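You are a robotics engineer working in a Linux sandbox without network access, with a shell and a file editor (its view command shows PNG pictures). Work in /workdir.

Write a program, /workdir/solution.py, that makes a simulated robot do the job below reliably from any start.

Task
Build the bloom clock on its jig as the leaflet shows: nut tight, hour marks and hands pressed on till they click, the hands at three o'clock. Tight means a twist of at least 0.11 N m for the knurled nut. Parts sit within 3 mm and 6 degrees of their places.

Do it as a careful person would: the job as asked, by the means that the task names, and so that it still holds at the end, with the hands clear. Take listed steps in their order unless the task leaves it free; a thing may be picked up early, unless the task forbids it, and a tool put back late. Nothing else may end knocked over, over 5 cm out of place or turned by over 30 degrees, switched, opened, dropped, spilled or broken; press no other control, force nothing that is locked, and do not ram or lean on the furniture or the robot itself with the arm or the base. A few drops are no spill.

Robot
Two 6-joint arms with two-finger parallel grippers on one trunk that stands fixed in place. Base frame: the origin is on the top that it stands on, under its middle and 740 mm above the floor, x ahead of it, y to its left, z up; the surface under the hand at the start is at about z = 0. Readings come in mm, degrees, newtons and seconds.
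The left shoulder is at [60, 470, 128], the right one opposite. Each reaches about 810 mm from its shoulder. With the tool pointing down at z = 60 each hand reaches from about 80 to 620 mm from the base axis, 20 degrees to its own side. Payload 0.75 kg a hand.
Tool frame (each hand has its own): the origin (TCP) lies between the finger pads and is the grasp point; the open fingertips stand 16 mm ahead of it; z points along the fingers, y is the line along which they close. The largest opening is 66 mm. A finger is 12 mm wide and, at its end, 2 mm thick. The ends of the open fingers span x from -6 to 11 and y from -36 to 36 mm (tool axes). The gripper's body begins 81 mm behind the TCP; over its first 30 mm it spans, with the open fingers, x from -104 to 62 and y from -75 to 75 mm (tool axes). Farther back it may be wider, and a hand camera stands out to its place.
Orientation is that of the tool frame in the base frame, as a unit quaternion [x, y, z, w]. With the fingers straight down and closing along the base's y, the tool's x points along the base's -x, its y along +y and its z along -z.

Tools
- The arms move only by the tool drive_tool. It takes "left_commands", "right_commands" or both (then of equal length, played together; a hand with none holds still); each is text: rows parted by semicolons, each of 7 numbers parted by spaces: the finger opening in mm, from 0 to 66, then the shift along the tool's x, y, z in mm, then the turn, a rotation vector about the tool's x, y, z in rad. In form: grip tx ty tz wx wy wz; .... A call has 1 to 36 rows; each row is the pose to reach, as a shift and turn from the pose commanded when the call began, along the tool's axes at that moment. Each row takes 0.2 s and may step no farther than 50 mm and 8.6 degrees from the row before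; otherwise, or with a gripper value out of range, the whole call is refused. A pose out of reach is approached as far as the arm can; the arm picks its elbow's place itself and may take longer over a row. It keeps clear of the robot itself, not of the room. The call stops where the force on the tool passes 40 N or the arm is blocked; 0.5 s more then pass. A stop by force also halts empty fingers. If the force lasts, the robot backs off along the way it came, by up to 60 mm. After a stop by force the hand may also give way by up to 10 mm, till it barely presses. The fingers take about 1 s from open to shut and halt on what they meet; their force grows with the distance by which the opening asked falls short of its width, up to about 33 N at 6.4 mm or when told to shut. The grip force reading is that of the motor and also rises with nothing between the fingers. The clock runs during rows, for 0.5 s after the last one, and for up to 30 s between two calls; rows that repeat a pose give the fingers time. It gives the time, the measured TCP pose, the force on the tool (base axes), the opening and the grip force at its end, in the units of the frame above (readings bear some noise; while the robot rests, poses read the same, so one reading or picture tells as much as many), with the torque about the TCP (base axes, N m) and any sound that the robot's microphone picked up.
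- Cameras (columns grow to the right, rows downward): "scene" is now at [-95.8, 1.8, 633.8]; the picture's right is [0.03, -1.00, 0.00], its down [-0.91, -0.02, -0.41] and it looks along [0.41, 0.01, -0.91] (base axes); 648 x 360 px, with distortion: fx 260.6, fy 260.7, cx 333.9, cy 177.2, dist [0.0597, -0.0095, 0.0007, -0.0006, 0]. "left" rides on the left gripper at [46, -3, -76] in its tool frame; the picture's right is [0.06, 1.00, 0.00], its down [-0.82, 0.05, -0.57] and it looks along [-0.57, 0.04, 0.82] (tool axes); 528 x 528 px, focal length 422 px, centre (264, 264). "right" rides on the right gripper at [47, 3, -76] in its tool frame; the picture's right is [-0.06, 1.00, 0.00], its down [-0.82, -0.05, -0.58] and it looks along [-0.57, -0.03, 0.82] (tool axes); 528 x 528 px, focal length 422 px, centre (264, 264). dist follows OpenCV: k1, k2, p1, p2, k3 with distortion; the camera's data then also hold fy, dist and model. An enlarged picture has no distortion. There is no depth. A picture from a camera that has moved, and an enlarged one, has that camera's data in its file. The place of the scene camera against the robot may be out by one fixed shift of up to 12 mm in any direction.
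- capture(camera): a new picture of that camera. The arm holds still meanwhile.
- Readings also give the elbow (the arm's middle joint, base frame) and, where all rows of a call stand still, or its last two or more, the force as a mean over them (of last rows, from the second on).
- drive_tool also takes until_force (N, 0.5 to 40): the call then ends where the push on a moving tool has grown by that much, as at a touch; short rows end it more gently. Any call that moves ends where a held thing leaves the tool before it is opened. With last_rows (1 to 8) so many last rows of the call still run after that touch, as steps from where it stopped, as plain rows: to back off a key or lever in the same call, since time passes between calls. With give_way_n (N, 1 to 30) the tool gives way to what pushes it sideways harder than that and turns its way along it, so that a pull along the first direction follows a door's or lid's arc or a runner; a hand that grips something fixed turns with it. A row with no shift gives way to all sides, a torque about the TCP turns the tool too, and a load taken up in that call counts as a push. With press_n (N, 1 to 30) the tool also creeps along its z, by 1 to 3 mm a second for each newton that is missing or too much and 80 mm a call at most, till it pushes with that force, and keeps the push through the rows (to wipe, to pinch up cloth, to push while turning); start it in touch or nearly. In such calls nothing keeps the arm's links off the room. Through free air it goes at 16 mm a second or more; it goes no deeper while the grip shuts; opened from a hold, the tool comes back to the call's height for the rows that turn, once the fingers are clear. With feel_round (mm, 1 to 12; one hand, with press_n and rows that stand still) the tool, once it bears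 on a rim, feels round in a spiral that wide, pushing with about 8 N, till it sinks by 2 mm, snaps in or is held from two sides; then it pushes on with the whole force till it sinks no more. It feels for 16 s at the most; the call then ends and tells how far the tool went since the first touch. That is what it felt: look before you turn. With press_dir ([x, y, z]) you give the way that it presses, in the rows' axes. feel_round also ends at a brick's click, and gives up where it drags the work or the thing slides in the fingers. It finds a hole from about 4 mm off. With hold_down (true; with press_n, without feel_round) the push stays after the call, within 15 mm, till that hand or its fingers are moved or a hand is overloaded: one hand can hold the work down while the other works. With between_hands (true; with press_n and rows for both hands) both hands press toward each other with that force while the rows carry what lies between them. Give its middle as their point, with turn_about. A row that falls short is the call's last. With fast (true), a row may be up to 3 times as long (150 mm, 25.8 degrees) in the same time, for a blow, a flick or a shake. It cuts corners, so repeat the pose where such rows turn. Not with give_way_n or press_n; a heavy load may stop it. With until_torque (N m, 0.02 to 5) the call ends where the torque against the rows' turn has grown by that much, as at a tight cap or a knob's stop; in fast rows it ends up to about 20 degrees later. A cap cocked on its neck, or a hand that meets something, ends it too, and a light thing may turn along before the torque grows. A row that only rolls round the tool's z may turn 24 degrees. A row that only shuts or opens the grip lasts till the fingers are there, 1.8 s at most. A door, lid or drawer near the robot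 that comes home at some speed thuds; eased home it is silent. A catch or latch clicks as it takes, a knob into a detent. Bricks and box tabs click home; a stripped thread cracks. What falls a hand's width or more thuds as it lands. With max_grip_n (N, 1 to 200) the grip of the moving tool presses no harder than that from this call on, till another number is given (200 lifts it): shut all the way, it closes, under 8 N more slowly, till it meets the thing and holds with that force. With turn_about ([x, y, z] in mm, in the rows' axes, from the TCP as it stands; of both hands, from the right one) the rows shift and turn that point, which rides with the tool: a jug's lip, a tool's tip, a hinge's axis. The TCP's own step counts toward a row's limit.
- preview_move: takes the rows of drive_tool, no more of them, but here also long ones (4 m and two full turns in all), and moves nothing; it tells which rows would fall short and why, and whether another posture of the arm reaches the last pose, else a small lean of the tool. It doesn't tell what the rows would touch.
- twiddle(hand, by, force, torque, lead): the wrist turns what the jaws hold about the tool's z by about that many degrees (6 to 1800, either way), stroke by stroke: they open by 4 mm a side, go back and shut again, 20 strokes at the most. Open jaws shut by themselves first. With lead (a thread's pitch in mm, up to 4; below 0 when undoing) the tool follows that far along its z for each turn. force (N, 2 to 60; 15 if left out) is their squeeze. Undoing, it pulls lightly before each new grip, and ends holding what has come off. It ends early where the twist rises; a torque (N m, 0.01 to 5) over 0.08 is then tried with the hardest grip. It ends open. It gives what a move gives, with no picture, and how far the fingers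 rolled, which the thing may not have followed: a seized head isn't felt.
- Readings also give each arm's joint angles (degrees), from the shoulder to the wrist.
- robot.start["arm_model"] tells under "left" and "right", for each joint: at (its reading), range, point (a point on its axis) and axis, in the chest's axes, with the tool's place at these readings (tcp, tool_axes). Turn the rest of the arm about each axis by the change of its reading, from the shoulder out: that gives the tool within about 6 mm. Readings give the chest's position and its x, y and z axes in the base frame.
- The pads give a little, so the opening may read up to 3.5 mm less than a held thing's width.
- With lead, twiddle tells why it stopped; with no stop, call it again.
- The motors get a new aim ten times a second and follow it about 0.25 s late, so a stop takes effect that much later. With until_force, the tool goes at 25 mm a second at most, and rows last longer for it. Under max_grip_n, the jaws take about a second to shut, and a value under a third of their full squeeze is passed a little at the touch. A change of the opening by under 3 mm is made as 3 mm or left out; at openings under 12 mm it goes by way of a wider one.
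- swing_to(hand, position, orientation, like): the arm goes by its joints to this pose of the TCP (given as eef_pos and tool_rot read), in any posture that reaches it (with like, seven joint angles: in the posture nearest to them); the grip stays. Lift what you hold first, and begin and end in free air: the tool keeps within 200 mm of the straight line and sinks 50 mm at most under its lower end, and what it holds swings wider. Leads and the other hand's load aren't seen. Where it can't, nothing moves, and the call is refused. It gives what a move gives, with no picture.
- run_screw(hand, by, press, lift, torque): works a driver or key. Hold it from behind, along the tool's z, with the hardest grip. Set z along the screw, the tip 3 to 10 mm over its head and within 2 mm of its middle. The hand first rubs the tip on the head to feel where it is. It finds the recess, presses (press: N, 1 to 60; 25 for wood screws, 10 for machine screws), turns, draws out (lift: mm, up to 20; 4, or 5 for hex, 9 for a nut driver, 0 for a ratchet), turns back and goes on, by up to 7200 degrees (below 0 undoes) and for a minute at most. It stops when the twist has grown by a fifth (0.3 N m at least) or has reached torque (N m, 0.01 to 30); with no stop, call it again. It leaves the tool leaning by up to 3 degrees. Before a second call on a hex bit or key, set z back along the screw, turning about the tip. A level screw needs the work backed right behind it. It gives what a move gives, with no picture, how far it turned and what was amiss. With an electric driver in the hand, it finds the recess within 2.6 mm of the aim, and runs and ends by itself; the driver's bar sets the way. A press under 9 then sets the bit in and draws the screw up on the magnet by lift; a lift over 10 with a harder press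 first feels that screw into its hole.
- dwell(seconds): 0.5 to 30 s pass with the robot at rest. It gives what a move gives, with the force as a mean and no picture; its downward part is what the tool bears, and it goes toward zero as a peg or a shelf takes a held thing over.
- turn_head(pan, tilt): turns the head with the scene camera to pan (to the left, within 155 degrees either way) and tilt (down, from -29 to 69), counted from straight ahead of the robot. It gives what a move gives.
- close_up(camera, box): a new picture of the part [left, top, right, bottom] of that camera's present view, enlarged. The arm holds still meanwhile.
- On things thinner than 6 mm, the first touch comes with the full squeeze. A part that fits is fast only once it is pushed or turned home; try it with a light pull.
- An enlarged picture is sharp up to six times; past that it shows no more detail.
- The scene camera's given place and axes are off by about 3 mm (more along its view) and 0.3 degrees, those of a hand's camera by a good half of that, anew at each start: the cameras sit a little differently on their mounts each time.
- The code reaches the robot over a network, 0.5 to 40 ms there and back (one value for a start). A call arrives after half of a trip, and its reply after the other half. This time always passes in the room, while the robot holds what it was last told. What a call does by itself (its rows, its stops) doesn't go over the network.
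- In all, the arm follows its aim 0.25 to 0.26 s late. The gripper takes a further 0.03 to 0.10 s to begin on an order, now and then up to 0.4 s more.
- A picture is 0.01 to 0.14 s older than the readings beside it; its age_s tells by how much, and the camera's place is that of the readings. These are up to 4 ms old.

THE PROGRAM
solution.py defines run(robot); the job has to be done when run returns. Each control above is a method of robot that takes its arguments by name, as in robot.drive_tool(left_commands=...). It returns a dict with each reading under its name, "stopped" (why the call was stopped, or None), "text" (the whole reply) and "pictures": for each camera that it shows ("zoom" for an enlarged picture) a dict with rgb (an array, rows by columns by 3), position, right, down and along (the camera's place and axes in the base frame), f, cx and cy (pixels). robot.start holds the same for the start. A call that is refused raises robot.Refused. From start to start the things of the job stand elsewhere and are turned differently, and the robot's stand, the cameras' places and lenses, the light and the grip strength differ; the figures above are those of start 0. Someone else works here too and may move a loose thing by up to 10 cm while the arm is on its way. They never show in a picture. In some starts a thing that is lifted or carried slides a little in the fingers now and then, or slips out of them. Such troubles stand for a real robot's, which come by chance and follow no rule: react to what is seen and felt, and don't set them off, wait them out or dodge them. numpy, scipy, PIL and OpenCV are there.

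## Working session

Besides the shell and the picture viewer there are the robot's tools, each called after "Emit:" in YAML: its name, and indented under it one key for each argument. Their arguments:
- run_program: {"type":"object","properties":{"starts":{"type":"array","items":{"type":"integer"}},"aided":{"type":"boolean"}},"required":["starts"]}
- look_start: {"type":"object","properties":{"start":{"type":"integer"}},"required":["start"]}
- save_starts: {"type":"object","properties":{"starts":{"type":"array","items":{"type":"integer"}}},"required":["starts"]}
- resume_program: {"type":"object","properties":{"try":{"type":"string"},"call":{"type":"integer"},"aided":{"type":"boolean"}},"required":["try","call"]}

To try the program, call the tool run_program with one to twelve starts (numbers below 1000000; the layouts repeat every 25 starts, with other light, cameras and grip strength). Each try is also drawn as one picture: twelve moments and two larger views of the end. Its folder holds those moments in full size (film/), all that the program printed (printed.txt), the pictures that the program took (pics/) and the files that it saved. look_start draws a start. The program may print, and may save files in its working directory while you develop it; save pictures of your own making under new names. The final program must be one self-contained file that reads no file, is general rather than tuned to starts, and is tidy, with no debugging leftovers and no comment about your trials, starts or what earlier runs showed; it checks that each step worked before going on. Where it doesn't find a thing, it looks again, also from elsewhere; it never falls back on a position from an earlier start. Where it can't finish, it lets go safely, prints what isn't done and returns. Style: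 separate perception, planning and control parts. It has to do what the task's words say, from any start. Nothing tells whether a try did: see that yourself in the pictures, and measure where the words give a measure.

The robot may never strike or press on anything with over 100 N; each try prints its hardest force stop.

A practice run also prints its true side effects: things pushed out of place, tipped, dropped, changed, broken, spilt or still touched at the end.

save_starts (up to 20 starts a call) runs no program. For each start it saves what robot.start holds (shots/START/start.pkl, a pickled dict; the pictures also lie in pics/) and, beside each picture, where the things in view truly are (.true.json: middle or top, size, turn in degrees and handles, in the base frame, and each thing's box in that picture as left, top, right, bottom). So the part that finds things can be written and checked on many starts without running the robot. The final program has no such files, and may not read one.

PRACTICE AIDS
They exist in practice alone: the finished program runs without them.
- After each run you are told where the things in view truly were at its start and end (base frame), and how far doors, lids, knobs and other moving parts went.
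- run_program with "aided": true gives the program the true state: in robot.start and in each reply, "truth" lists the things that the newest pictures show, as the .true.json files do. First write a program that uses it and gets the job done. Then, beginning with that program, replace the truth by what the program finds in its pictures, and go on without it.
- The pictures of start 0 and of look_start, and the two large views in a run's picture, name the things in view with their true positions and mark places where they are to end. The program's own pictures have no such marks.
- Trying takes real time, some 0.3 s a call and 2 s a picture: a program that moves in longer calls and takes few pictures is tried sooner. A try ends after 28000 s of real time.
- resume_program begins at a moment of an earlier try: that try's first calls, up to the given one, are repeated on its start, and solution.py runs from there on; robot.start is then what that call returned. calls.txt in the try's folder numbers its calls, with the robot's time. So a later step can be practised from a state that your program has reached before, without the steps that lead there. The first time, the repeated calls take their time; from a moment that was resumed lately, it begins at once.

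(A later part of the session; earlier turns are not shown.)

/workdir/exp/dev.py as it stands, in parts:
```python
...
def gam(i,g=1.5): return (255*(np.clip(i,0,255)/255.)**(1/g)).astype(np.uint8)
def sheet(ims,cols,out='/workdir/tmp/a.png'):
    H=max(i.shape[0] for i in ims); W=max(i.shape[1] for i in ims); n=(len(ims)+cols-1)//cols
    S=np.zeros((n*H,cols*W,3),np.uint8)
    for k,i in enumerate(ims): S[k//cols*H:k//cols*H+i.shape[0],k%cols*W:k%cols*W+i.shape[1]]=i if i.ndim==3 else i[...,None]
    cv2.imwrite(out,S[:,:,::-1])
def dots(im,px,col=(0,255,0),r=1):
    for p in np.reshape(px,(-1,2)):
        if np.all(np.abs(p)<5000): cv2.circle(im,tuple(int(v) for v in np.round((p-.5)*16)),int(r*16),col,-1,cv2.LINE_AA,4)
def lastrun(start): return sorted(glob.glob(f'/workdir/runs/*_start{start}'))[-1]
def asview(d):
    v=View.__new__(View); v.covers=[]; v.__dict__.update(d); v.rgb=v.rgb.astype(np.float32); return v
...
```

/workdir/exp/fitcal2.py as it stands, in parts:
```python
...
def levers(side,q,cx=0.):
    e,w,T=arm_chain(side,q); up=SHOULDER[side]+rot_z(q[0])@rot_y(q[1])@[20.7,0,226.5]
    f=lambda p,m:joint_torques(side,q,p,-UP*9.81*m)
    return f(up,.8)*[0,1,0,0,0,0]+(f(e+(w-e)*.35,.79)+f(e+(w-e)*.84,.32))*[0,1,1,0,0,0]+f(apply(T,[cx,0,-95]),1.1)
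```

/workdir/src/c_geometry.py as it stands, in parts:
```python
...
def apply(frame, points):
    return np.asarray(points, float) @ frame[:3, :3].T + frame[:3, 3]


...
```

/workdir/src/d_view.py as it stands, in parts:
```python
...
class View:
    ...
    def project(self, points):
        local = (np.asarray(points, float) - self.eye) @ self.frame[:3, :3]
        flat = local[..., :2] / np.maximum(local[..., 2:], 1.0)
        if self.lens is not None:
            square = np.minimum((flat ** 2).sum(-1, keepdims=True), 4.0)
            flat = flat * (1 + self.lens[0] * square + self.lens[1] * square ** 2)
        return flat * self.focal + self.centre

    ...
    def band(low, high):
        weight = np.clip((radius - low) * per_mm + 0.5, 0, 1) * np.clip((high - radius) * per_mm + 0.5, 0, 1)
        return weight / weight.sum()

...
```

```bash
cd /workdir; cat src/k_bench.py src/l_plan.py src/m_arm.py src/n_cameras.py src/p_rig.py
```

```text
# ======================================================================================
# Planning: what stands where, and how near an arm comes to it
# ======================================================================================

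class Solid:
    """A convex obstacle: all that lies behind some planes and, given a radius, within that of its frame's z."""

    def __init__(self, frame, planes, radius=None, margin=0.0):
        self.back, self.planes, self.radius, self.margin = inverse(frame), np.array(planes, float), radius, margin

    @classmethod
    def box(cls, frame, low, high, margin=0.0):
        return cls(frame, np.c_[np.r_[-np.eye(3), np.eye(3)], np.r_[np.negative(low), high]], None, margin)

    @classmethod
    def drum(cls, frame, radius, bottom, top, margin=0.0):
        return cls(frame, [[0, 0, -1, -bottom], [0, 0, 1, top]], radius, margin)

    def distance(self, points):
        local = apply(self.back, points)
        beyond = local @ self.planes[:, :3].T - self.planes[:, 3]
        if self.radius is not None:
            beyond = np.c_[beyond, np.hypot(local[:, 0], local[:, 1]) - self.radius]
        return np.sqrt((np.maximum(beyond, 0) ** 2).sum(1)) + np.minimum(beyond.max(1), 0) - self.margin


def part_solids(part, margin=0.0):
    solids = [Solid.drum(part.frame, max(radius for radius, _ in piece), piece[0][1], piece[-1][1], margin) for piece in PIECES[part.kind]]
    if part.kind == "movement":
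        solids.append(Solid.box(part.frame, (-CASE_HALF, -CASE_HALF, 0), (CASE_HALF, CASE_HALF, CASE_TOP), margin))
    if part.kind in BLADE_LENGTH:
        solids.append(Solid.box(part.frame, (0, -5, 0), (BLADE_LENGTH[part.kind], 5, 1.5), margin))
    return solids


def box_skin(low, high, step):
    """Points on the surface of a box."""
    lines = [np.linspace(a, b, int((b - a) / step) + 2) for a, b in zip(low, high)]
    points = np.array(list(product(*lines)))
    return points[np.any((points == low) | (points == high), axis=1)]


@lru_cache(maxsize=None)
def hand_balls(opening):
    """Balls (x, y, z, radius) that stand for a hand; the radii also allow for errors in its turn."""
    balls = [np.c_[skin, np.full(len(skin), 5.0)] for skin in (box_skin(*box, 15) for box in HAND_BOXES)]
    for height in (0, 3, 6, 10, 15, 21, 28, 36, 44, 52, 61, 70, 80, 92):
        least, most, inner, outer = (np.interp(height, FINGER[:, 0], column) for column in FINGER.T[1:])
        section = np.unique(box_skin((least, inner, 0), (most, outer, 0), 5 + height / 8), axis=0)
        for side in (-1, 1):
            balls.append(np.c_[section[:, 0], side * (section[:, 1] + opening / 2),
                               np.tile([FINGERTIP_Z - height, 0.05 * height], (len(section), 1))])
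    return np.concatenate(balls)


def part_balls(part):
    """Balls that stand for a part that is carried."""
    points = [circle(radius, height, 8) for piece in PIECES[part.kind] for radius, height in piece]
    if part.kind == "movement":
        points.append(box_skin((-CASE_HALF, -CASE_HALF, 0), (CASE_HALF, CASE_HALF, CASE_TOP), 9))
    if part.kind in BLADE_LENGTH:
        points.append(box_skin((0, -4, 0), (BLADE_LENGTH[part.kind], 4, 1), 6))
    points = apply(part.frame, np.concatenate(points))
    return np.c_[points, np.zeros(len(points))]


class Bench:
    """What is known of the table and the things on it."""

    def __init__(self):
        self.leaflet = self.jig = self.board = self.face = None
        self.loose = []
        self.fitted = []

    def on_board(self, point, inset=0.0):
        return self.board is not None and np.all(np.abs(apply(inverse(self.board), point)[:2]) < np.subtract(BOARD_HALF, inset))

    def on_face(self, point, inset=0.0):
        return self.face is not None and flat_distance(point, self.face[:3, 3]) < FACE_RADIUS - inset

    def on_jig(self, point, inset=0.0):
        return self.jig is not None and flat_distance(point, self.jig[:3, 3]) < JIG_RADIUS - inset

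    def foot_under(self, view, pixel, rise):
        """The foot of a thing of which a pixel shows a point this high, on the first top that can bear it."""
        tops = [(BOARD_TOP, self.on_board), (JIG_TOP, self.on_jig)]
        if self.face is not None:
            tops.insert(0, (self.face[2, 3], self.on_face))
        for height, bears in tops:
            if bears(view.on_plane(pixel, height + rise), 3):
                return view.on_plane(pixel, height + rise) - rise * UP
        return view.on_plane(pixel, rise) - rise * UP

    def may_lie_at(self, point):
        """Whether a loose part may lie here: in the open, and where none has been fitted."""
        return (min(solid.distance(point[None] + 20 * UP)[0] for solid in self.room()) > -10 and point[1] < BENCH_HIGH[1] - 60
                and all(flat_distance(point, part.frame[:3, 3]) > 12 for part in self.fitted))

    def room(self):
        """The bounds of the work space, the robot's own feet and the leaflet."""
        solids = [Solid(pose(), [[0, 1, 0, BENCH_LOW[1]]], margin=15), Solid.drum(pose(), 45, 0, 700, 10),
                  Solid(pose(), [[0, -1, 0, -285], [0, 0, 1, 25]], margin=5), Solid(pose([480, 400, 0]), [[*rot_y(25) @ [-1, 0, 0], 0], [0, -1, 0, 0]], margin=5)]
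        solids += [Solid.drum(pose(shoulder * [1, 1, 0]), radius, 0, top, 5) for shoulder in SHOULDER.values()
                   for radius, top in ((103, 20), (80, 165))]
        if self.leaflet is not None:
            solids.append(Solid(self.leaflet, [[*rot_y(LEAFLET_LEAN) @ [-1, 0, 0], 0], [0, 0, 1, LEAFLET_HEIGHT],
                                               [0, 1, 0, LEAFLET_HALF_WIDTH + 8], [0, -1, 0, LEAFLET_HALF_WIDTH + 8]], margin=5))
        return solids

    def solids(self, without=(), face=True):
        """All obstacles but some parts."""
        solids = self.room() + [Solid(pose(), [[0, 0, 1, 0]])]
        if self.jig is not None:
            solids += [Solid.drum(self.jig, JIG_RADIUS, 0, JIG_TOP),
                       Solid.box(self.jig, (-NEST_OUTER, -NEST_OUTER, 0), (NEST_OUTER, NEST_OUTER, NEST_TOP))]
            solids += [Solid.drum(self.jig @ pose(place), POST_RADIUS, 0, POST_TOP) for place in circle(POST_CIRCLE, 0, 6)]
        if self.board is not None:
            solids += [Solid.box(self.board, (-BOARD_HALF[0], -BOARD_HALF[1], 0), (*BOARD_HALF, BOARD_TOP)),
                       Solid.drum(self.board @ pose(BOARD_POST), 6, 0, WASHER_REST)]
        if self.face is not None and face:
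            solids.append(Solid.drum(self.face, FACE_RADIUS, -FACE_THICKNESS, 0))
        for parts, margin in ((self.loose, 1.5), (self.fitted, 0.0)):
            solids += [solid for part in parts if not any(part is other for other in without) for solid in part_solids(part, margin)]
        return solids


def clearance(solids, side, joints, opening, held=None, enough=30.0):
    """How near an arm comes to obstacles, counted up to what is enough; `held` is a part in its tool frame."""
    elbow, wrist, tool = arm_chain(side, joints)
    balls = hand_balls(round(opening))
    if held is not None:
        balls = np.concatenate([balls, part_balls(held)])
    points = np.concatenate([apply(tool, balls[:, :3]), np.linspace(elbow, wrist, 8)])
    radii = np.r_[balls[:, 3], np.full(8, LINK_RADIUS)]
    # Only what comes near a few large balls round the hand has to be looked at closely.
    coarse = np.concatenate([apply(tool, [[0, 0, 0], [-15, 0, -110]]), np.linspace(elbow, wrist, 4)])
    sizes = np.array([100, 130, 90, 90, 90, 90])
    return min([enough] + [(solid.distance(points) - radii).min() for solid in solids
                           if (solid.distance(coarse) - sizes).min() < enough])


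# ======================================================================================
# Planning: postures, ways and looks
# ======================================================================================

# From a hand's camera toward its fingertips, in the tool frame.
SIGHT = unit(np.array([-43.0, 0.0, 89.0]))


def posture(side, tool):
    """Joint angles for a tool pose, if they lie within the ranges that are used."""
    joints = joints_for(side, tool)
    return joints if joints is not None and np.all((joints > JOINT_LOW) & (joints < JOINT_HIGH)) else None


def strain(joints):
    """How awkward a posture is."""
    return max(0, 75 - joints[2]) / 8 + (joints[3] / 60) ** 2 + max(0, 45 - joints[4]) / 12 + (joints[5] / 110) ** 2


def park_posture(side):
    """Where an arm waits, out of the scene camera's way."""
    return posture(side, pose(SHOULDER[side] * [1, 0.8, 0] + [240, 0, 300], TOOL_DOWN))


def raised(side, joints, height):
    """A posture lifted till the TCP is at least this high, and drawn in as far as that needs."""
    tool = tool_pose(side, joints)
    inward = -rot_z(joints[0])[:, 0]
    for pull in range(0, 200, 20):
        result = posture(side, shifted(tool, max(0, height - tool[2, 3]) * UP + pull * inward))
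        if result is not None:
            return result
    return joints


def leg_size(side, start, end):
    """How far the TCP goes and how far the tool turns between two postures, at the quickest rate on the way."""
    tools = [tool_pose(side, joints) for joints in np.linspace(start, end, 5)]
    steps = [inverse(before) @ after for before, after in zip(tools, tools[1:])]
    return (4 * max(np.linalg.norm(step[:3, 3]) for step in steps),
            4 * max(np.linalg.norm(turn_vector(step[:3, :3])) for step in steps))


def plan_way(solids, side, start, goal, opening, held=None, keep=25.0):
    """Postures between which an arm can go straight, as low as it keeps clear. The ends may lie nearer to things."""
    ends = [(tool_pose(side, joints)[:3, 3], clearance(solids, side, joints, opening, held, keep)) for joints in (start, goal)]

    def free(before, after):
        length, turn = leg_size(side, before, after)
        for joints in np.linspace(before, after, int(length / 15 + turn / 8) + 2):
            place = tool_pose(side, joints)[:3, 3]
            need = min(keep, *(gap - 1 + 0.15 * np.linalg.norm(place - end) for end, gap in ends))
            if clearance(solids, side, joints, opening, held, keep) < need:
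                return False
        return True

    for middle, height in product(([], [park_posture(side)]), (0, 60, 100, 130, 170, 230, 300)):
        way = [start, raised(side, start, height), *middle, raised(side, goal, height), goal]
        way = way[:1] + [after for before, after in zip(way, way[1:]) if np.abs(after - before).max() > 1e-3]
        if all(free(before, after) for before, after in zip(way, way[1:])):
            return way[1:]
    raise Trouble("there is no free way")


def looking(target, distance, turn):
    """The tool pose with this turn whose camera has a point in line with the fingertips."""
    return pose(target - turn @ (CAMERA_PLACE["right"] * [1, 0, 1] + distance * SIGHT), turn)


def in_sight(solids, eye, point, radius):
    """Whether a ball round a point can be seen, but for what is right next to it."""
    span = np.linalg.norm(eye - point)
    steps = np.arange(2 * radius + 6, span, 4.0)
    line = point + steps[:, None] * (eye - point) / span
    return all(np.all(solid.distance(line) > radius * (1 - steps / span)) for solid in solids)


def plan_look(solids, side, target, distance, opening, avoid=()):
    """An easy posture from which the hand's camera sees a point, from other sides than those to be avoided."""
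    options = []
    for yaw, pitch in product(range(-165, 181, 15), (0, -15, 15, -30, 30)):
        tool = looking(target, distance, tool_turn(yaw, pitch))
        joints = posture(side, tool)
        if joints is not None and all(angle_between(tool[:3, :3] @ SIGHT, sight) > 20 for sight in avoid):
            options.append((strain(joints) + abs(pitch) / 20, joints, apply(tool, CAMERA_PLACE[side])))
    for _, joints, eye in sorted(options, key=lambda option: option[0]):
        if in_sight(solids, eye, target, 8) and clearance(solids, side, joints, opening) > 15:
            return joints
    raise Trouble("there is no place to look from")


def plan_face_looks(solids, side, face, count, keep):
    """Postures from which a hand's camera sees the face, as unlike each other as may be; an easy one comes first."""
    options, outward = [], heading(face[:3, 3] - SHOULDER[side])
    for distance, bearing, slant, roll in product((230, 330, 450, 600), (-50, -20, 0, 20, 50), (10, 30, 45, 57), (-100, -45, 0, 45, 100)):
        turn = tool_turn(outward + bearing + roll)
        turn = swing_onto(turn @ SIGHT, rot_z(outward + bearing) @ rot_y(-slant) @ -UP) @ turn
        joints = posture(side, looking(face[:3, 3], distance, turn))
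        if joints is not None and clearance(solids, side, joints, WIDE_OPEN, None, keep + 1) > keep:
            options.append((strain(joints) + abs(distance - 330) / 50 + slant / 30, joints))
    chosen = [joints for _, joints in sorted(options, key=lambda option: option[0])[:1]]
    while 0 < len(chosen) < min(count, len(options)):
        chosen.append(max((joints for _, joints in options),
                          key=lambda joints: min(np.linalg.norm((joints - other) * [2, 2, 2, 1, 1.5, 0.6]) for other in chosen)))
    return chosen[:1] + sorted(chosen[1:], key=lambda joints: joints[5])


# ======================================================================================
# Control: one arm
# ======================================================================================

class Arm:
    """Drives one arm in true coordinates, allowing for its joints' offsets, sag and friction."""

    def __init__(self, robot, side):
        self.robot, self.side = robot, side
        self.calibration = None
        self.take(robot.start)
        self.aim = self.read.copy()
        self.grip = WIDE_OPEN

    def take(self, reply):
        self.reply = reply
        self.stated = pose(reply[self.side + "_eef_pos"], Rotation.from_quat(reply[self.side + "_tool_rot"]).as_matrix())
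        self.read = joints_for(self.side, self.stated)
        self.opening = reply[self.side + "_opening"]
        return reply

    @property
    def joints(self):
        return self.read + self.calibration.misreading(self.side, self.read + self.calibration.offsets[self.side])

    @property
    def tool(self):
        return tool_pose(self.side, self.joints)

    def aim_for(self, joints, sense=0):
        """The aim that holds true joint angles, or that just brings each joint there in a sense (-1, 0 or 1)."""
        reach = flat_distance(tool_pose(self.side, joints)[:3, 3], SHOULDER[self.side])
        sag = np.array([0, 0.83 + 0.0031 * (reach - 325), 0.37, -0.07, 0, 0])
        band = np.array([0.12, 0.83 + 0.0009 * (reach - 310), 0.3, 0.15, 0.3, 0.15])
        return joints - self.calibration.misreading(self.side, joints) - sag + sense * band

    def rows(self, aims):
        back, rows = inverse(tool_pose(self.side, self.aim)), []
        for aim in aims:
            step = back @ tool_pose(self.side, aim)
            rows.append(" ".join(f"{value:.5f}" for value in (self.grip, *step[:3, 3], *np.radians(turn_vector(step[:3, :3])))))
        return "; ".join(rows)

    def drive(self, aims, **options):
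        """Sends joint aims, one for each row."""
        for first in range(0, len(aims), 36):
            part = aims[first:first + 36]
            self.take(self.robot.drive_tool(**{self.side + "_commands": self.rows(part)}, **options))
            self.aim = np.array(part[-1])
            if self.reply["stopped"]:
                break
        return self.reply

    def swing(self, aim):
        goal = tool_pose(self.side, aim)
        self.take(self.robot.swing_to(hand=self.side, position=goal[:3, 3].tolist(),
                                      orientation=Rotation.from_matrix(goal[:3, :3]).as_quat().tolist(),
                                      like=np.insert(aim * JOINT_SENSE[self.side], 2, 0).tolist()))
        self.aim = np.array(aim)

    def aims_along(self, way, stride=42.0):
        """Rows that lead through postures, starting and stopping gently, and end at ease."""
        aims = []
        for start, end in zip([self.joints, *way], way):
            length, turn = leg_size(self.side, start, end)
            count = int(max(length / stride, turn / 7.5) + 3)
            paces = np.minimum(np.minimum(np.arange(count) + 1, count - np.arange(count)), 3)
            shares = np.cumsum(paces) / paces.sum()
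            sense = np.clip((end - start) / 0.1, -1, 1)
            aims += [self.aim_for(start + share * (end - start), sense) for share in shares]
        return aims + aims[-1:] + [self.aim_for(way[-1])]

    def follow(self, way, stride=42.0):
        return self.drive(self.aims_along(way, stride))


# ======================================================================================
# Control: the cameras
# ======================================================================================

class Cameras:
    """Takes pictures, takes the colour cast out of them and gives them their true camera poses."""

    def __init__(self, robot, arms, calibration):
        self.robot, self.arms, self.calibration = robot, arms, calibration
        self.last = dict(robot.start["pictures"])
        self.casts = {name: table_colour(picture["rgb"]) for name, picture in self.last.items()}

    def view_of(self, name, picture):
        if name == "scene":
            view = View(picture, stated_frame(picture) @ nudge(self.calibration.errors[name]))
        else:
            arm = self.arms[name]
            view = View(picture, arm.tool @ self.calibration.mount(name))
            view.covers = [apply(arm.tool, corners) for corners in finger_covers(arm.opening)]
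        view.rgb *= self.casts[name].mean() / self.casts[name]
        return view

    def whole(self, name):
        self.last[name] = self.robot.capture(camera=name)["pictures"][name]
        return self.present(name)

    def present(self, name):
        """How a camera stands now, with its last whole picture."""
        return self.view_of(name, self.last[name])

    def enlarged(self, name, corner, size):
        box = [int(round(value)) for value in (*corner, *(corner + size))]
        return self.view_of(name, self.robot.close_up(camera=name, box=box)["pictures"]["zoom"])

    def close(self, name, point, radius):
        """An enlarged picture of a ball round a point."""
        present = self.present(name)
        size = present.size * np.clip(2 * radius * present.scale(point) / present.size[1], 1 / 6, 1)
        return self.enlarged(name, np.clip(present.project(point) - size / 2, 0, present.size - size), size)

    def survey(self):
        """The whole bench from the scene camera, pieced together from enlarged pictures."""
        whole = self.whole("scene")
        places = box_skin((*BENCH_LOW, 0), (*BENCH_HIGH, 0), 20)
        pixels = np.clip(whole.project(places), 1, whole.size - 1)
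        size = whole.size * max(0.52 * whole.focal[0] / whole.size[0], 1 / 6)
        tiles = []
        for cell in np.unique((pixels - pixels.min(0)) // (size - 8), axis=0):
            tile = self.enlarged("scene", np.clip(pixels.min(0) + cell * (size - 8) - 4, 0, whole.size - size), size)
            grid = np.stack(np.meshgrid(*(np.arange(4.0, length - 4, 4) for length in tile.size)), -1)
            same = whole.sample(whole.rgb, whole.project(tile.eye + 500 * tile.ray(grid)))
            tile.rgb *= np.median(same / np.maximum(tile.sample(tile.rgb, grid), 1))
            tiles.append(tile)
        return overhead(tiles, BENCH_LOW, BENCH_HIGH, 1.5)


# ======================================================================================
# Control: arms and cameras together
# ======================================================================================

class Rig:
    """The robot with what it knows of itself and of the bench."""

    def __init__(self, robot):
        self.robot = robot
        self.arms = {side: Arm(robot, side) for side in SHOULDER}
        self.calibration = Calibration({side: arm.stated[:3, :3].T @ stated_frame(robot.start["pictures"][side])[:3, :3]
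                                        for side, arm in self.arms.items()})
        for arm in self.arms.values():
            arm.calibration = self.calibration
        self.cameras = Cameras(robot, self.arms, self.calibration)
        self.bench = Bench()

    def travel(self, arm, goal, held=None, keep=25.0, without=()):
        opening = max(arm.opening, arm.grip)
        way = plan_way(self.bench.solids(without), arm.side, arm.joints, goal, opening, held, keep)
        if way:
            arm.follow(way)

    def park(self, arm):
        self.travel(arm, park_posture(arm.side))

    def locate_face(self):
        """The face's pose as the scene camera sees it."""
        middle = spot_face(self.cameras.whole("scene"), [280, 0, FACE_REST_TOP + FACE_THICKNESS], 300)
        if middle is None:
            return None, None
        view, guess = self.cameras.close("scene", middle, 115), pose(middle)
        face = fit_face(view, search_face(view, guess, 20, face_variants(view, guess, np.arange(-45, 45, 1.5), scales=(0.97, 1, 1.03))))
        return view, face if face is None else face_upright(view, face)

    def sight_face(self, arm, rough):
        """Shows the face to a hand's camera and improves the calibration by it."""
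        guess = self.calibration.faces[-1]
        view = self.cameras.close(arm.side, guess[:3, 3], 150 if rough else 110)
        middle = spot_face(view, guess[:3, 3], 100)
        if middle is None:
            return False
        turn = swing_onto(guess[:3, 3] - view.eye, middle - view.eye)
        guess = pose(view.eye + turn @ (guess[:3, 3] - view.eye), turn @ guess[:3, :3])
        variants = face_variants(view, guess, np.arange(-9, 9.1, 1.5), (-6, -3, 0, 3, 6), np.arange(0.88, 1.13, 0.03))
        face = fit_face(view, search_face(view, guess, 15, variants))
        if face is None:
            return False
        self.calibration.add_sighting(arm.side, arm.read, inverse(view.frame) @ face)
        self.calibration.solve()
        return True
```

```bash
cd /workdir; cat exp/e10.py exp/dev.py build.sh tmp/sv.py; ls runs | tail -30; ls shots | head -30; du -sh runs; df -h . | tail -1
```

```text
import pickle,time
np.set_printoptions(precision=2, suppress=True, linewidth=200)
def small(v):
    d=dict(v.__dict__); d['rgb']=np.clip(d['rgb'],0,255).astype(np.uint8); return d
def run(robot):
    rig=Rig(robot); cal=rig.calibration; cams=rig.cameras; B=rig.bench; log=dict(bands=[],tips=[],moves=[])
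    for a in rig.arms.values(): rig.park(a)
    robot.turn_head(pan=-17,tilt=56)
    v,f=rig.locate_face(); cal.add_face(f); cal.add_sighting('scene',v.stated,inverse(v.frame)@f); cal.solve()
    o=cams.survey(); log['mosaic']=small(o)
    B.face=cal.faces[0]; B.leaflet=find_leaflet(o); B.jig=find_jig(o); B.board=find_board(o,B.jig); B.loose=find_parts(o,B)
    assert B.leaflet is not None
    for side,a in rig.arms.items():
        log['tips']+=[(side,a.opening,s,small(cams.close(side,apply(a.tool,[3,s*35,12]),16)),a.tool) for s in (1,-1)]
        t=time.process_time(); looks=plan_face_looks(B.solids(),side,B.face,13,65); t=time.process_time()-t; n=0
        for k,q in enumerate(looks):
            try: rig.travel(a,q,keep=50 if n<3 else 30)
            except Trouble as e: print(side,k,e); continue
            log['moves'].append((side,q,a.joints,a.reply['stopped'],a.reply[side+'_wrist_force']))
            if a.reply['stopped']: print('stopped',side,k,a.reply['stopped']); a.swing(a.aim_for(a.joints)); continue
            n+=rig.sight_face(a,n<2); B.face=cal.faces[0]
            c=a.aim.copy(); d=np.array([.8,2.2,1,1,1,1])*[1,-1,1,1,1,1]
            for sg in (1,-1):
                a.drive([c+sg*d*.4]+[c+sg*d]*3); log['bands'].append((side,np.sign(sg*d),a.aim.copy(),a.read.copy(),a.joints))
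        a.grip=30; rig.park(a)
        log['tips']+=[(side,a.opening,s,small(cams.close(side,apply(a.tool,[3,s*17,12]),16)),a.tool) for s in (1,-1)]
        print(side,len(looks),n,round(t,1),cal.offsets[side],cal.errors[side])
        log['cal']=cal.__dict__.copy(); log['cal']['sightings']=[tuple(s) for s in cal.sightings]; pickle.dump(log,open('log.pkl','wb'))
    print(cal.solve())
import glob,json,pickle,os,sys,time
for _f in sorted(glob.glob('/workdir/src/*.py')): exec(compile(open(_f).read(),_f,'exec'))
np.set_printoptions(precision=2, suppress=True, linewidth=200)
def loadpic(f):
    c=json.load(open(f[:-4]+'.json')); c={k:(np.array(v) if isinstance(v,list) else v) for k,v in c.items()}
    c['rgb']=cv2.imread(f)[:,:,::-1].copy(); return c
def gam(i,g=1.5): return (255*(np.clip(i,0,255)/255.)**(1/g)).astype(np.uint8)
def sheet(ims,cols,out='/workdir/tmp/a.png'):
    H=max(i.shape[0] for i in ims); W=max(i.shape[1] for i in ims); n=(len(ims)+cols-1)//cols
    S=np.zeros((n*H,cols*W,3),np.uint8)
    for k,i in enumerate(ims): S[k//cols*H:k//cols*H+i.shape[0],k%cols*W:k%cols*W+i.shape[1]]=i if i.ndim==3 else i[...,None]
    cv2.imwrite(out,S[:,:,::-1])
def dots(im,px,col=(0,255,0),r=1):
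    for p in np.reshape(px,(-1,2)):
        if np.all(np.abs(p)<5000): cv2.circle(im,tuple(int(v) for v in np.round((p-.5)*16)),int(r*16),col,-1,cv2.LINE_AA,4)
def lastrun(start): return sorted(glob.glob(f'/workdir/runs/*_start{start}'))[-1]
def asview(d):
    v=View.__new__(View); v.covers=[]; v.__dict__.update(d); v.rgb=v.rgb.astype(np.float32); return v
def fit_dims(views,model,x0,reaches,prior=None,show=None):
    """model(x,k,view)->list of (image, frame, edges); edges must keep their count"""
    x=np.array(x0,float)
    for reach in reaches:
        obs=[]
        for k,v in enumerate(views):
            for j,(im,fr,e) in enumerate(model(x,k,v)):
                f,n,h=measure_edges(v,im,fr,e,reach); obs.append((k,j,f,n/v.scale(apply(fr,e[0,0])),h>8))
        def res(x):
            M={k:model(x,k,v) for k,v in enumerate(views)}
            r=np.concatenate([((views[k].project(apply(M[k][j][1],M[k][j][2][:,0]))-f)*n).sum(1)[ok] for k,j,f,n,ok in obs])/(reach/8)
            return np.r_[r,(x-x0)/(prior if prior is not None else 100)]
        r=least_squares(res,x,loss='cauchy',max_nfev=15); x=r.x
    if show is not None:
        ims=[]
        for k,v in enumerate(views):
            im=gam(v.rgb,1.3).copy()
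            for _,fr,e in model(x,k,v): dots(im,v.project(apply(fr,e[:,0])),(0,0,255),1)
            ims.append(im)
        show.extend(ims)
    return x,np.median(np.abs(r.fun))*reach/8
def seg(a,b,n=10):
    a,b=np.array(a,float),np.array(b,float); t=(np.arange(n)+1.)/(n+1)
    return np.stack([a+t[:,None]*(b-a),np.tile(unit(b-a),(n,1))],1)
#!/bin/bash
# build.sh [extra.py]: src/*.py (+ an experiment) -> solution.py
cd /workdir; cat src/*.py $@ > solution.py; python3 -m py_compile solution.py
exec(open('/workdir/exp/dev.py').read())
ims=[]
for s in sys.argv[1:]:
    o=asview(pickle.load(open(f'tmp/mos{s}.pkl','rb'))); o.rgb*=100/table_colour(o.rgb)
    _bm=best_match; sc=[]
    def best_match(*a):
        r=_bm(*a); sc.append(round(r[1],2)); return r
    lf=find_leaflet(o); jig=find_jig(o); bd=find_board(o,jig); B=Bench(); B.leaflet,B.jig,B.board=lf,jig,bd; B.face=pose(spot_face(o,[280,100,51],200)); P=find_parts(o,B); best_match=_bm
    f=lambda F:(*F[:2,3].round().astype(int).tolist(),round(float(heading(F[:3,0])),1)) if F is not None else None
    print(s,f(lf),f(jig),f(bd),sc[:5],[sum(p.kind==k for p in P) for k in PIECES],[apply(inverse(bd),p.frame[:3,3]) for p in P if p.kind=='washer' and bd is not None])
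    im=gam(o.rgb*1.3,1.2).copy()
    if lf is not None: dots(im,o.project(apply(lf,[[0,y,0] for y in np.linspace(-215,215,30)])),r=3)
    dots(im,o.project(apply(jig,circle(97,12))),r=3)
    if bd is not None: dots(im,o.project(apply(bd,[[a*57,b*92.5,12] for a in(-1,1) for b in(-1,1)])),r=4)
    for p in P:
        px=o.project(apply(p.frame,[0,0,9])); cv2.putText(im,p.kind[:2],tuple(int(v) for v in px+[12,0]),0,1,(255,255,0),2); dots(im,px,(0,0,255),3)
    ims.append(cv2.resize(im,None,fx=.45,fy=.45,interpolation=cv2.INTER_AREA))
sheet(ims,3)
007_start1
007_start2
007_start3
008_start0
008_start3
008_start8
009_start3
010_start0
011_start0
011_start3
012_start3
012_start7
013_start3
014_start3
015_start10
015_start13
015_start16
015_start2
015_start5
015_start7
016_start0
016_start1
017_start11
017_start12
017_start15
017_start3
017_start4
017_start6
017_start8
017_start9
0
1
10
11
12
13
14
15
16
17
18
19
2
3
4
5
6
7
8
9
739M	runs
/dev/vda        252G  2.3G   79G   3% /
```

```bash
cd /workdir; cat > tmp/t.py <<'EOF'
exec(open('/workdir/exp/dev.py').read())
ims=[]
for s in (0,1,3,4,6,8,9,11,12,15):
    L=pickle.load(open(lastrun(s)+'/log.pkl','rb'))
    pickle.dump(L['mosaic'],open(f'tmp/mos{s}.pkl','wb'))
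EOF
python3 tmp/t.py; python3 tmp/sv.py 0 1 3 4 6 8; cp tmp/a.png tmp/b.png; python3 tmp/sv.py 9 11 12 15; ls shots/0 shots/0/pics; python3 -c "
import json;d=json.load(open('/workdir/shots/0/pics/000_scene.true.json'));print(json.dumps(d)[:2500])"
```

```text
0 (506, -93, 4.0) (308, -59, 0.2) (354, -282, 0.3) [19.64, 0.87, 0.86, 0.87, 0.88] [8, 4, 1, 1, 1, 1, 1] [array([ -0.34, -74.06,  21.  ])]
1 (524, -62, -1.0) (308, -64, 0.0) (353, -287, 0.0) [22.3, 0.89, 0.87, 0.87, 0.86] [8, 4, 1, 1, 1, 1, 1] [array([ -0.28, -73.96,  21.  ])]
3 (525, -104, 4.0) (354, -59, -0.2) (399, -282, -0.2) [20.39, 0.89, 0.85, 0.86, 0.85] [8, 4, 1, 1, 1, 1, 1] [array([ -0.18, -74.09,  21.  ])]
4 (506, -84, -3.0) (310, -57, -0.0) (405, -300, -8.5) [19.11, 0.87, 0.85, 0.85, 0.85] [8, 4, 1, 1, 1, 1, 1] [array([ -0.21, -73.88,  21.  ])]
6 (568, -80, 5.0) (357, -109, -0.1) (401, -332, -0.1) [20.47, 0.89, 0.85, 0.82, 0.84] [8, 4, 1, 1, 1, 1, 1] [array([  0.02, -74.04,  21.  ])]
8 (493, -185, 15.0) (314, -67, -0.5) (357, -290, -0.5) [22.17, 0.89, 0.87, 0.85, 0.86] [8, 4, 1, 1, 1, 1, 1] [array([ -0.19, -74.18,  21.  ])]
9 (478, 15, 5.0) (313, -62, 0.0) (359, -285, -0.1) [20.53, 0.88, 0.85, 0.85, 0.88] [8, 4, 1, 1, 1, 1, 1] [array([ -0.46, -74.17,  21.  ])]
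11 (531, -248, 3.0) (357, -114, -0.0) (403, -336, 0.3) [20.26, 0.87, 0.84, 0.86, 0.84] [8, 4, 1, 1, 1, 1, 1] [array([ -0.34, -74.02,  21.  ])]
12 (503, 13, 5.0) (358, -56, 0.1) (400, -288, -1.4) [21.4, 0.86, 0.86, 0.85, 0.84] [8, 4, 1, 1, 1, 1, 1] [array([ -0.23, -74.35,  21.  ])]
15 (511, -183, -4.0) (312, -66, -0.1) (357, -289, -0.0) [22.56, 0.89, 0.88, 0.85, 0.86] [8, 4, 1, 1, 1, 1, 1] [array([ -0.48, -74.1 ,  21.  ])]
shots/0:
pics
start.pkl

shots/0/pics:
000_left.json
000_left.png
000_left.true.json
000_right.json
000_right.png
000_right.true.json
000_scene.json
000_scene.png
000_scene.true.json
{"time_s": 0.0, "things": [{"name": "clock movement", "centre": [197.0, -165.0, 25.0], "size": [56.0, 56.0, 50.0], "yaw": 7.0, "tilt": 0, "foot_top_z": [0.0, 50.0], "box": [388, 160, 415, 184]}, {"name": "rubber washer", "centre": [353.0, -357.0, 23.0], "size": [26.0, 26.0, 3.0], "yaw": -90.0, "tilt": 0, "foot_top_z": [21.0, 24.0], "box": [463, 115, 473, 123]}, {"name": "painted clock face", "centre": [250.0, 177.0, 48.0], "size": [180.0, 180.0, 6.0], "yaw": -124.0, "tilt": 0, "foot_top_z": [45.0, 51.0], "box": [231, 114, 303, 176]}, {"name": "knurled nut", "centre": [252.0, -284.0, 5.0], "size": [22.0, 22.0, 9.0], "yaw": -14.0, "tilt": 0, "foot_top_z": [0.0, 9.0], "box": [438, 150, 448, 159]}, {"name": "large hour mark", "centre": [427.0, -141.0, 7.0], "size": [19.0, 19.0, 14.0], "yaw": -92.0, "tilt": 0, "foot_top_z": [0.0, 14.0], "box": [382, 97, 390, 104]}, {"name": "small hour mark", "centre": [233.0, -239.0, 7.0], "size": [13.0, 13.0, 14.0], "yaw": -153.0, "tilt": 0, "foot_top_z": [0.0, 14.0], "box": [424, 157, 431, 163]}, {"name": "large hour mark", "centre": [454.0, -228.0, 7.0], "size": [19.0, 19.0, 14.0], "yaw": -1.0, "tilt": 0, "foot_top_z": [0.0, 14.0], "box": [412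, 90, 419, 97]}, {"name": "small hour mark", "centre": [317.0, -283.0, 14.0], "size": [13.0, 13.0, 14.0], "yaw": -90.0, "tilt": 0, "foot_top_z": [7.0, 21.0], "box": [439, 128, 444, 134]}, {"name": "small hour mark", "centre": [269.0, -338.0, 7.0], "size": [13.0, 13.0, 14.0], "yaw": -66.0, "tilt": 0, "foot_top_z": [0.0, 14.0], "box": [461, 145, 467, 151]}, {"name": "large hour mark", "centre": [494.0, -352.0, 7.0], "size": [19.0, 19.0, 14.0], "yaw": 22.0, "tilt": 0, "foot_top_z": [0.0, 14.0], "box": [452, 80, 460, 87]}, {"name": "small hour mark", "centre": [272.0, -184.0, 7.0], "size": [13.0, 13.0, 14.0], "yaw": 124.0, "tilt": 0, "foot_top_z": [0.0, 14.0], "box": [402, 144, 408, 150]}, {"name": "small hour mark", "centre": [353.0, -247.0, 14.0], "size": [13.0, 13.0, 14.0], "yaw": -90.0, "tilt": 0, "foot_top_z": [7.0, 21.0], "box": [424, 118, 430, 124]}, {"name": "large hour mark", "centre": [389.0, -319.0, 14.0], "size": [19.0, 19.0, 14.0], "yaw": -90.0, "tilt": 0, "foot_top_z": [7.0, 21.0], "box": [447, 107, 454, 114]}, {"name": "small hour mark", "centre": [353.0, -283.0, 14.0], "size": [13.0, 13.0, 14.0], "yaw": -90.0, "tilt": 0, "foot_top_z": [7.0, 21.0], "box": [437, 118, 443, 124]}, {"name": "small hour mark", "centre": [466.0, -282.0, 7.0], "size": [13.0, 13.0, 14.0], "yaw": -14
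```

View /workdir/tmp/b.png

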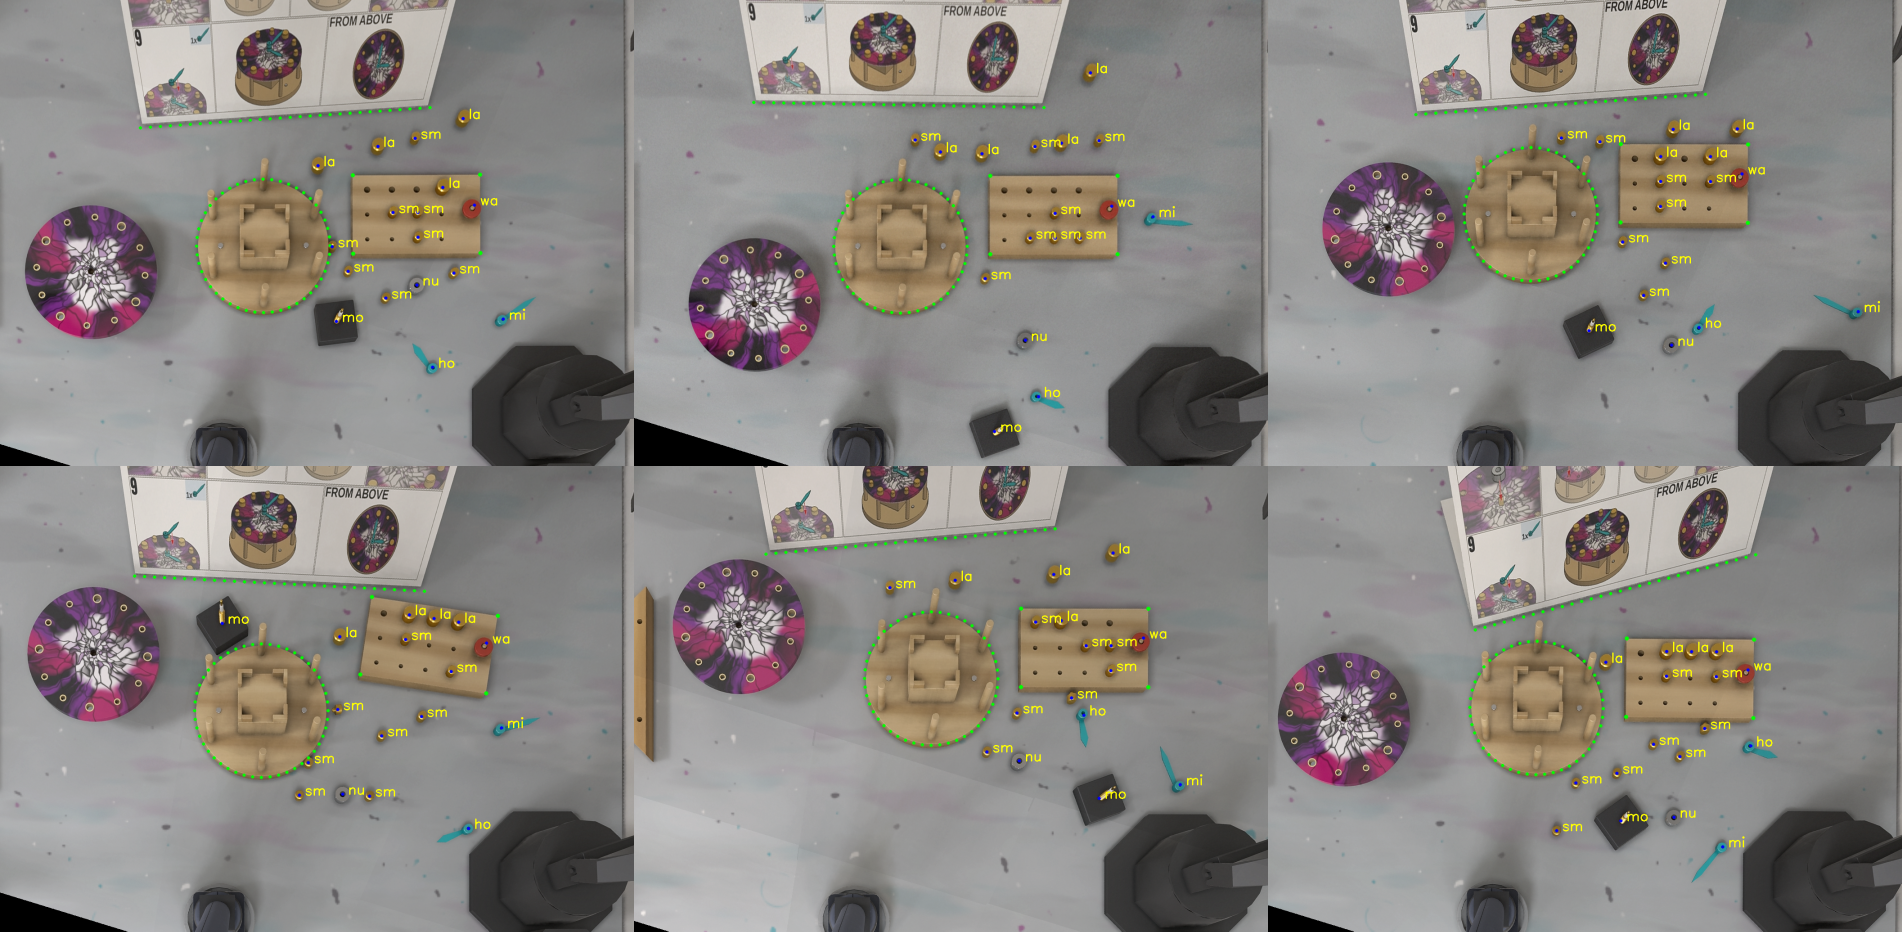

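```bash
cd /workdir; cat > tmp/t.py <<'EOF'
exec(open('/workdir/exp/dev.py').read())
rows=[]
for s in (0,1,3,4,6,8,9,11,12,15):
    L=pickle.load(open(lastrun(s)+'/log.pkl','rb'))
    b=L['bands']
    for i in range(0,len(b)-1,2):
        side,s1,a1,r1,j1=b[i]; _,s2,a2,r2,j2=b[i+1]
        e1=(r1-a1); e2=(r2-a2)
        sag=(e1+e2)/2; band=-(e1*s1+e2*s2)/2
        rows.append((s,side,j1,sag,band,levers(side,j1)))
print(len(rows))
for side in ('left','right'):
  R=[r for r in rows if r[1]==side]
  lev=np.array([r[5] for r in R]); sag=np.array([r[3] for r in R]); band=np.array([r[4] for r in R]); J=np.array([r[2] for r in R]); S=np.array([r[0] for r in R])
  print(side)
  for k in range(6):
    A=np.c_[np.ones(len(R)),lev[:,k]]; c=np.linalg.lstsq(A,sag[:,k],rcond=None)[0]; r=sag[:,k]-A@c
    A2=np.c_[np.ones(len(R)),np.abs(lev[:,k])]; c2=np.linalg.lstsq(A2,band[:,k],rcond=None)[0]; r2=band[:,k]-A2@c2
    print(k,'lever',lev[:,k].min().round(2),lev[:,k].max().round(2),'sag',c.round(3),r.std().round(3),'band',c2.round(3),r2.std().round(3), 'by start',np.array([r[S==s].mean() for s in np.unique(S)]),np.array([r2[S==s].mean() for s in np.unique(S)]))
pickle.dump(rows,open('tmp/bands.pkl','wb'))
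EOF
python3 tmp/t.py
```

```text
258
left
0 lever 0.0 0.0 sag [-0.86  0.  ] 2.516 band [0.27 0.  ] 0.934 by start [ 0.05  1.07 -1.05 -0.15  0.63 -0.14 -0.28  0.73 -0.88  0.02] [-0.02 -0.44  0.42 -0.04 -0.12 -0.05  0.15 -0.2   0.33 -0.03]
1 lever -0.09 0.6 sag [-0.29  1.59] 0.346 band [0.45 0.75] 0.121 by start [ 0.04 -0.01 -0.1  -0.08  0.07  0.12  0.05 -0.07  0.02 -0.03] [-0.06 -0.02 -0.06 -0.11  0.11  0.02 -0.03  0.01  0.05  0.09]
2 lever 0.25 0.53 sag [ 0.43 -0.34] 0.206 band [0.2  0.53] 0.13 by start [-0.08  0.06 -0.02  0.15 -0.06 -0.1   0.01 -0.    0.04  0.  ] [-0.01  0.03 -0.03 -0.05  0.03 -0.03  0.07 -0.13  0.05  0.06]
3 lever -0.08 0.08 sag [  1.   -11.84] 1.578 band [-0.13  4.93] 0.563 by start [ 0.01 -0.45  0.66 -0.01 -0.42  0.04  0.11 -0.27  0.37 -0.06] [-0.01  0.29 -0.19  0.    0.1   0.04 -0.12  0.06 -0.17 -0.  ]
4 lever -0.07 0.08 sag [0.25 1.33] 0.642 band [ 0.23 -3.21] 0.272 by start [-0.11 -0.1   0.04 -0.13 -0.06 -0.06  0.03  0.03  0.26  0.09] [ 0.08 -0.08  0.04  0.02  0.02  0.03 -0.01 -0.01 -0.09  0.  ]
5 lever -0.0 0.0 sag [-0.62 -0.  ] 1.525 band [0.21 0.  ] 0.572 by start [-0.1   0.53 -0.75  0.02  0.34 -0.21 -0.03  0.43 -0.34  0.1 ] [ 0.01 -0.15  0.28 -0.05 -0.13 -0.07  0.08 -0.13  0.16 -0.02]
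right
0 lever 0.0 0.0 sag [0.17 0.  ] 0.248 band [0.1 0. ] 0.074 by start [ 0.06 -0.19 -0.02  0.04  0.16  0.27  0.02 -0.22 -0.1  -0.03] [-0.04  0.01  0.04 -0.02 -0.01 -0.08  0.02  0.03  0.03  0.01]
1 lever 0.19 0.96 sag [-0.36  1.75] 0.157 band [0.35 0.91] 0.117 by start [-0.02 -0.09 -0.01  0.03  0.02  0.1  -0.16  0.01  0.02  0.08] [ 0.03 -0.08 -0.05 -0.    0.02  0.11 -0.11 -0.05  0.08  0.05]
2 lever 0.38 0.53 sag [-0.9   2.03] 0.263 band [0.02 0.71] 0.163 by start [-0.06  0.02 -0.05  0.07  0.26  0.03  0.08 -0.07 -0.2  -0.07] [ 0.05 -0.05  0.04  0.    0.11  0.03 -0.03 -0.06 -0.   -0.09]
3 lever -0.08 0.06 sag [-0.79 -2.34] 0.346 band [0.13 0.86] 0.162 by start [-0.2   0.18  0.03  0.09 -0.1  -0.39 -0.12  0.29  0.24 -0.02] [ 0.07  0.03 -0.03 -0.05  0.03  0.04 -0.05 -0.02  0.05 -0.07]
4 lever -0.02 0.08 sag [0.01 2.96] 0.21 band [ 0.28 -1.36] 0.136 by start [-0.07 -0.   -0.05  0.03  0.04 -0.11 -0.04  0.03  0.16 -0.  ] [ 0.03 -0.03  0.03  0.01 -0.04 -0.05  0.07  0.01 -0.08  0.04]
5 lever -0.0 0.0 sag [0.23 0.  ] 0.276 band [0.12 0.  ] 0.178 by start [ 0.11 -0.05 -0.04 -0.05  0.05  0.14  0.07 -0.11 -0.11 -0.01] [-0.03 -0.05  0.05  0.03 -0.03 -0.06  0.06  0.02 -0.04  0.06]
```

```bash
cd /workdir; cat > tmp/t2.py <<'EOF'
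exec(open('/workdir/exp/dev.py').read())
ims=[]
for s in (0,3,8):
    L=pickle.load(open(lastrun(s)+'/log.pkl','rb'))
    for side,op,sg,v,tool in L['tips']:
        v=asview(v); im=gam(v.rgb,1.6).copy()
        e=np.array([[x,sg*(op/2+y),16] for x in (-1.6,8.5) for y in (-.2,1.2)])
        dots(im,v.project(apply(tool,e)),r=3)
        cv2.putText(im,f'{side} {op:.1f}',(10,30),0,1,(255,255,0),2)
        ims.append(cv2.resize(im,None,fx=.45,fy=.45,interpolation=cv2.INTER_AREA))
sheet(ims,8)
EOF
python3 tmp/t2.py
```

```text
(no output)
```

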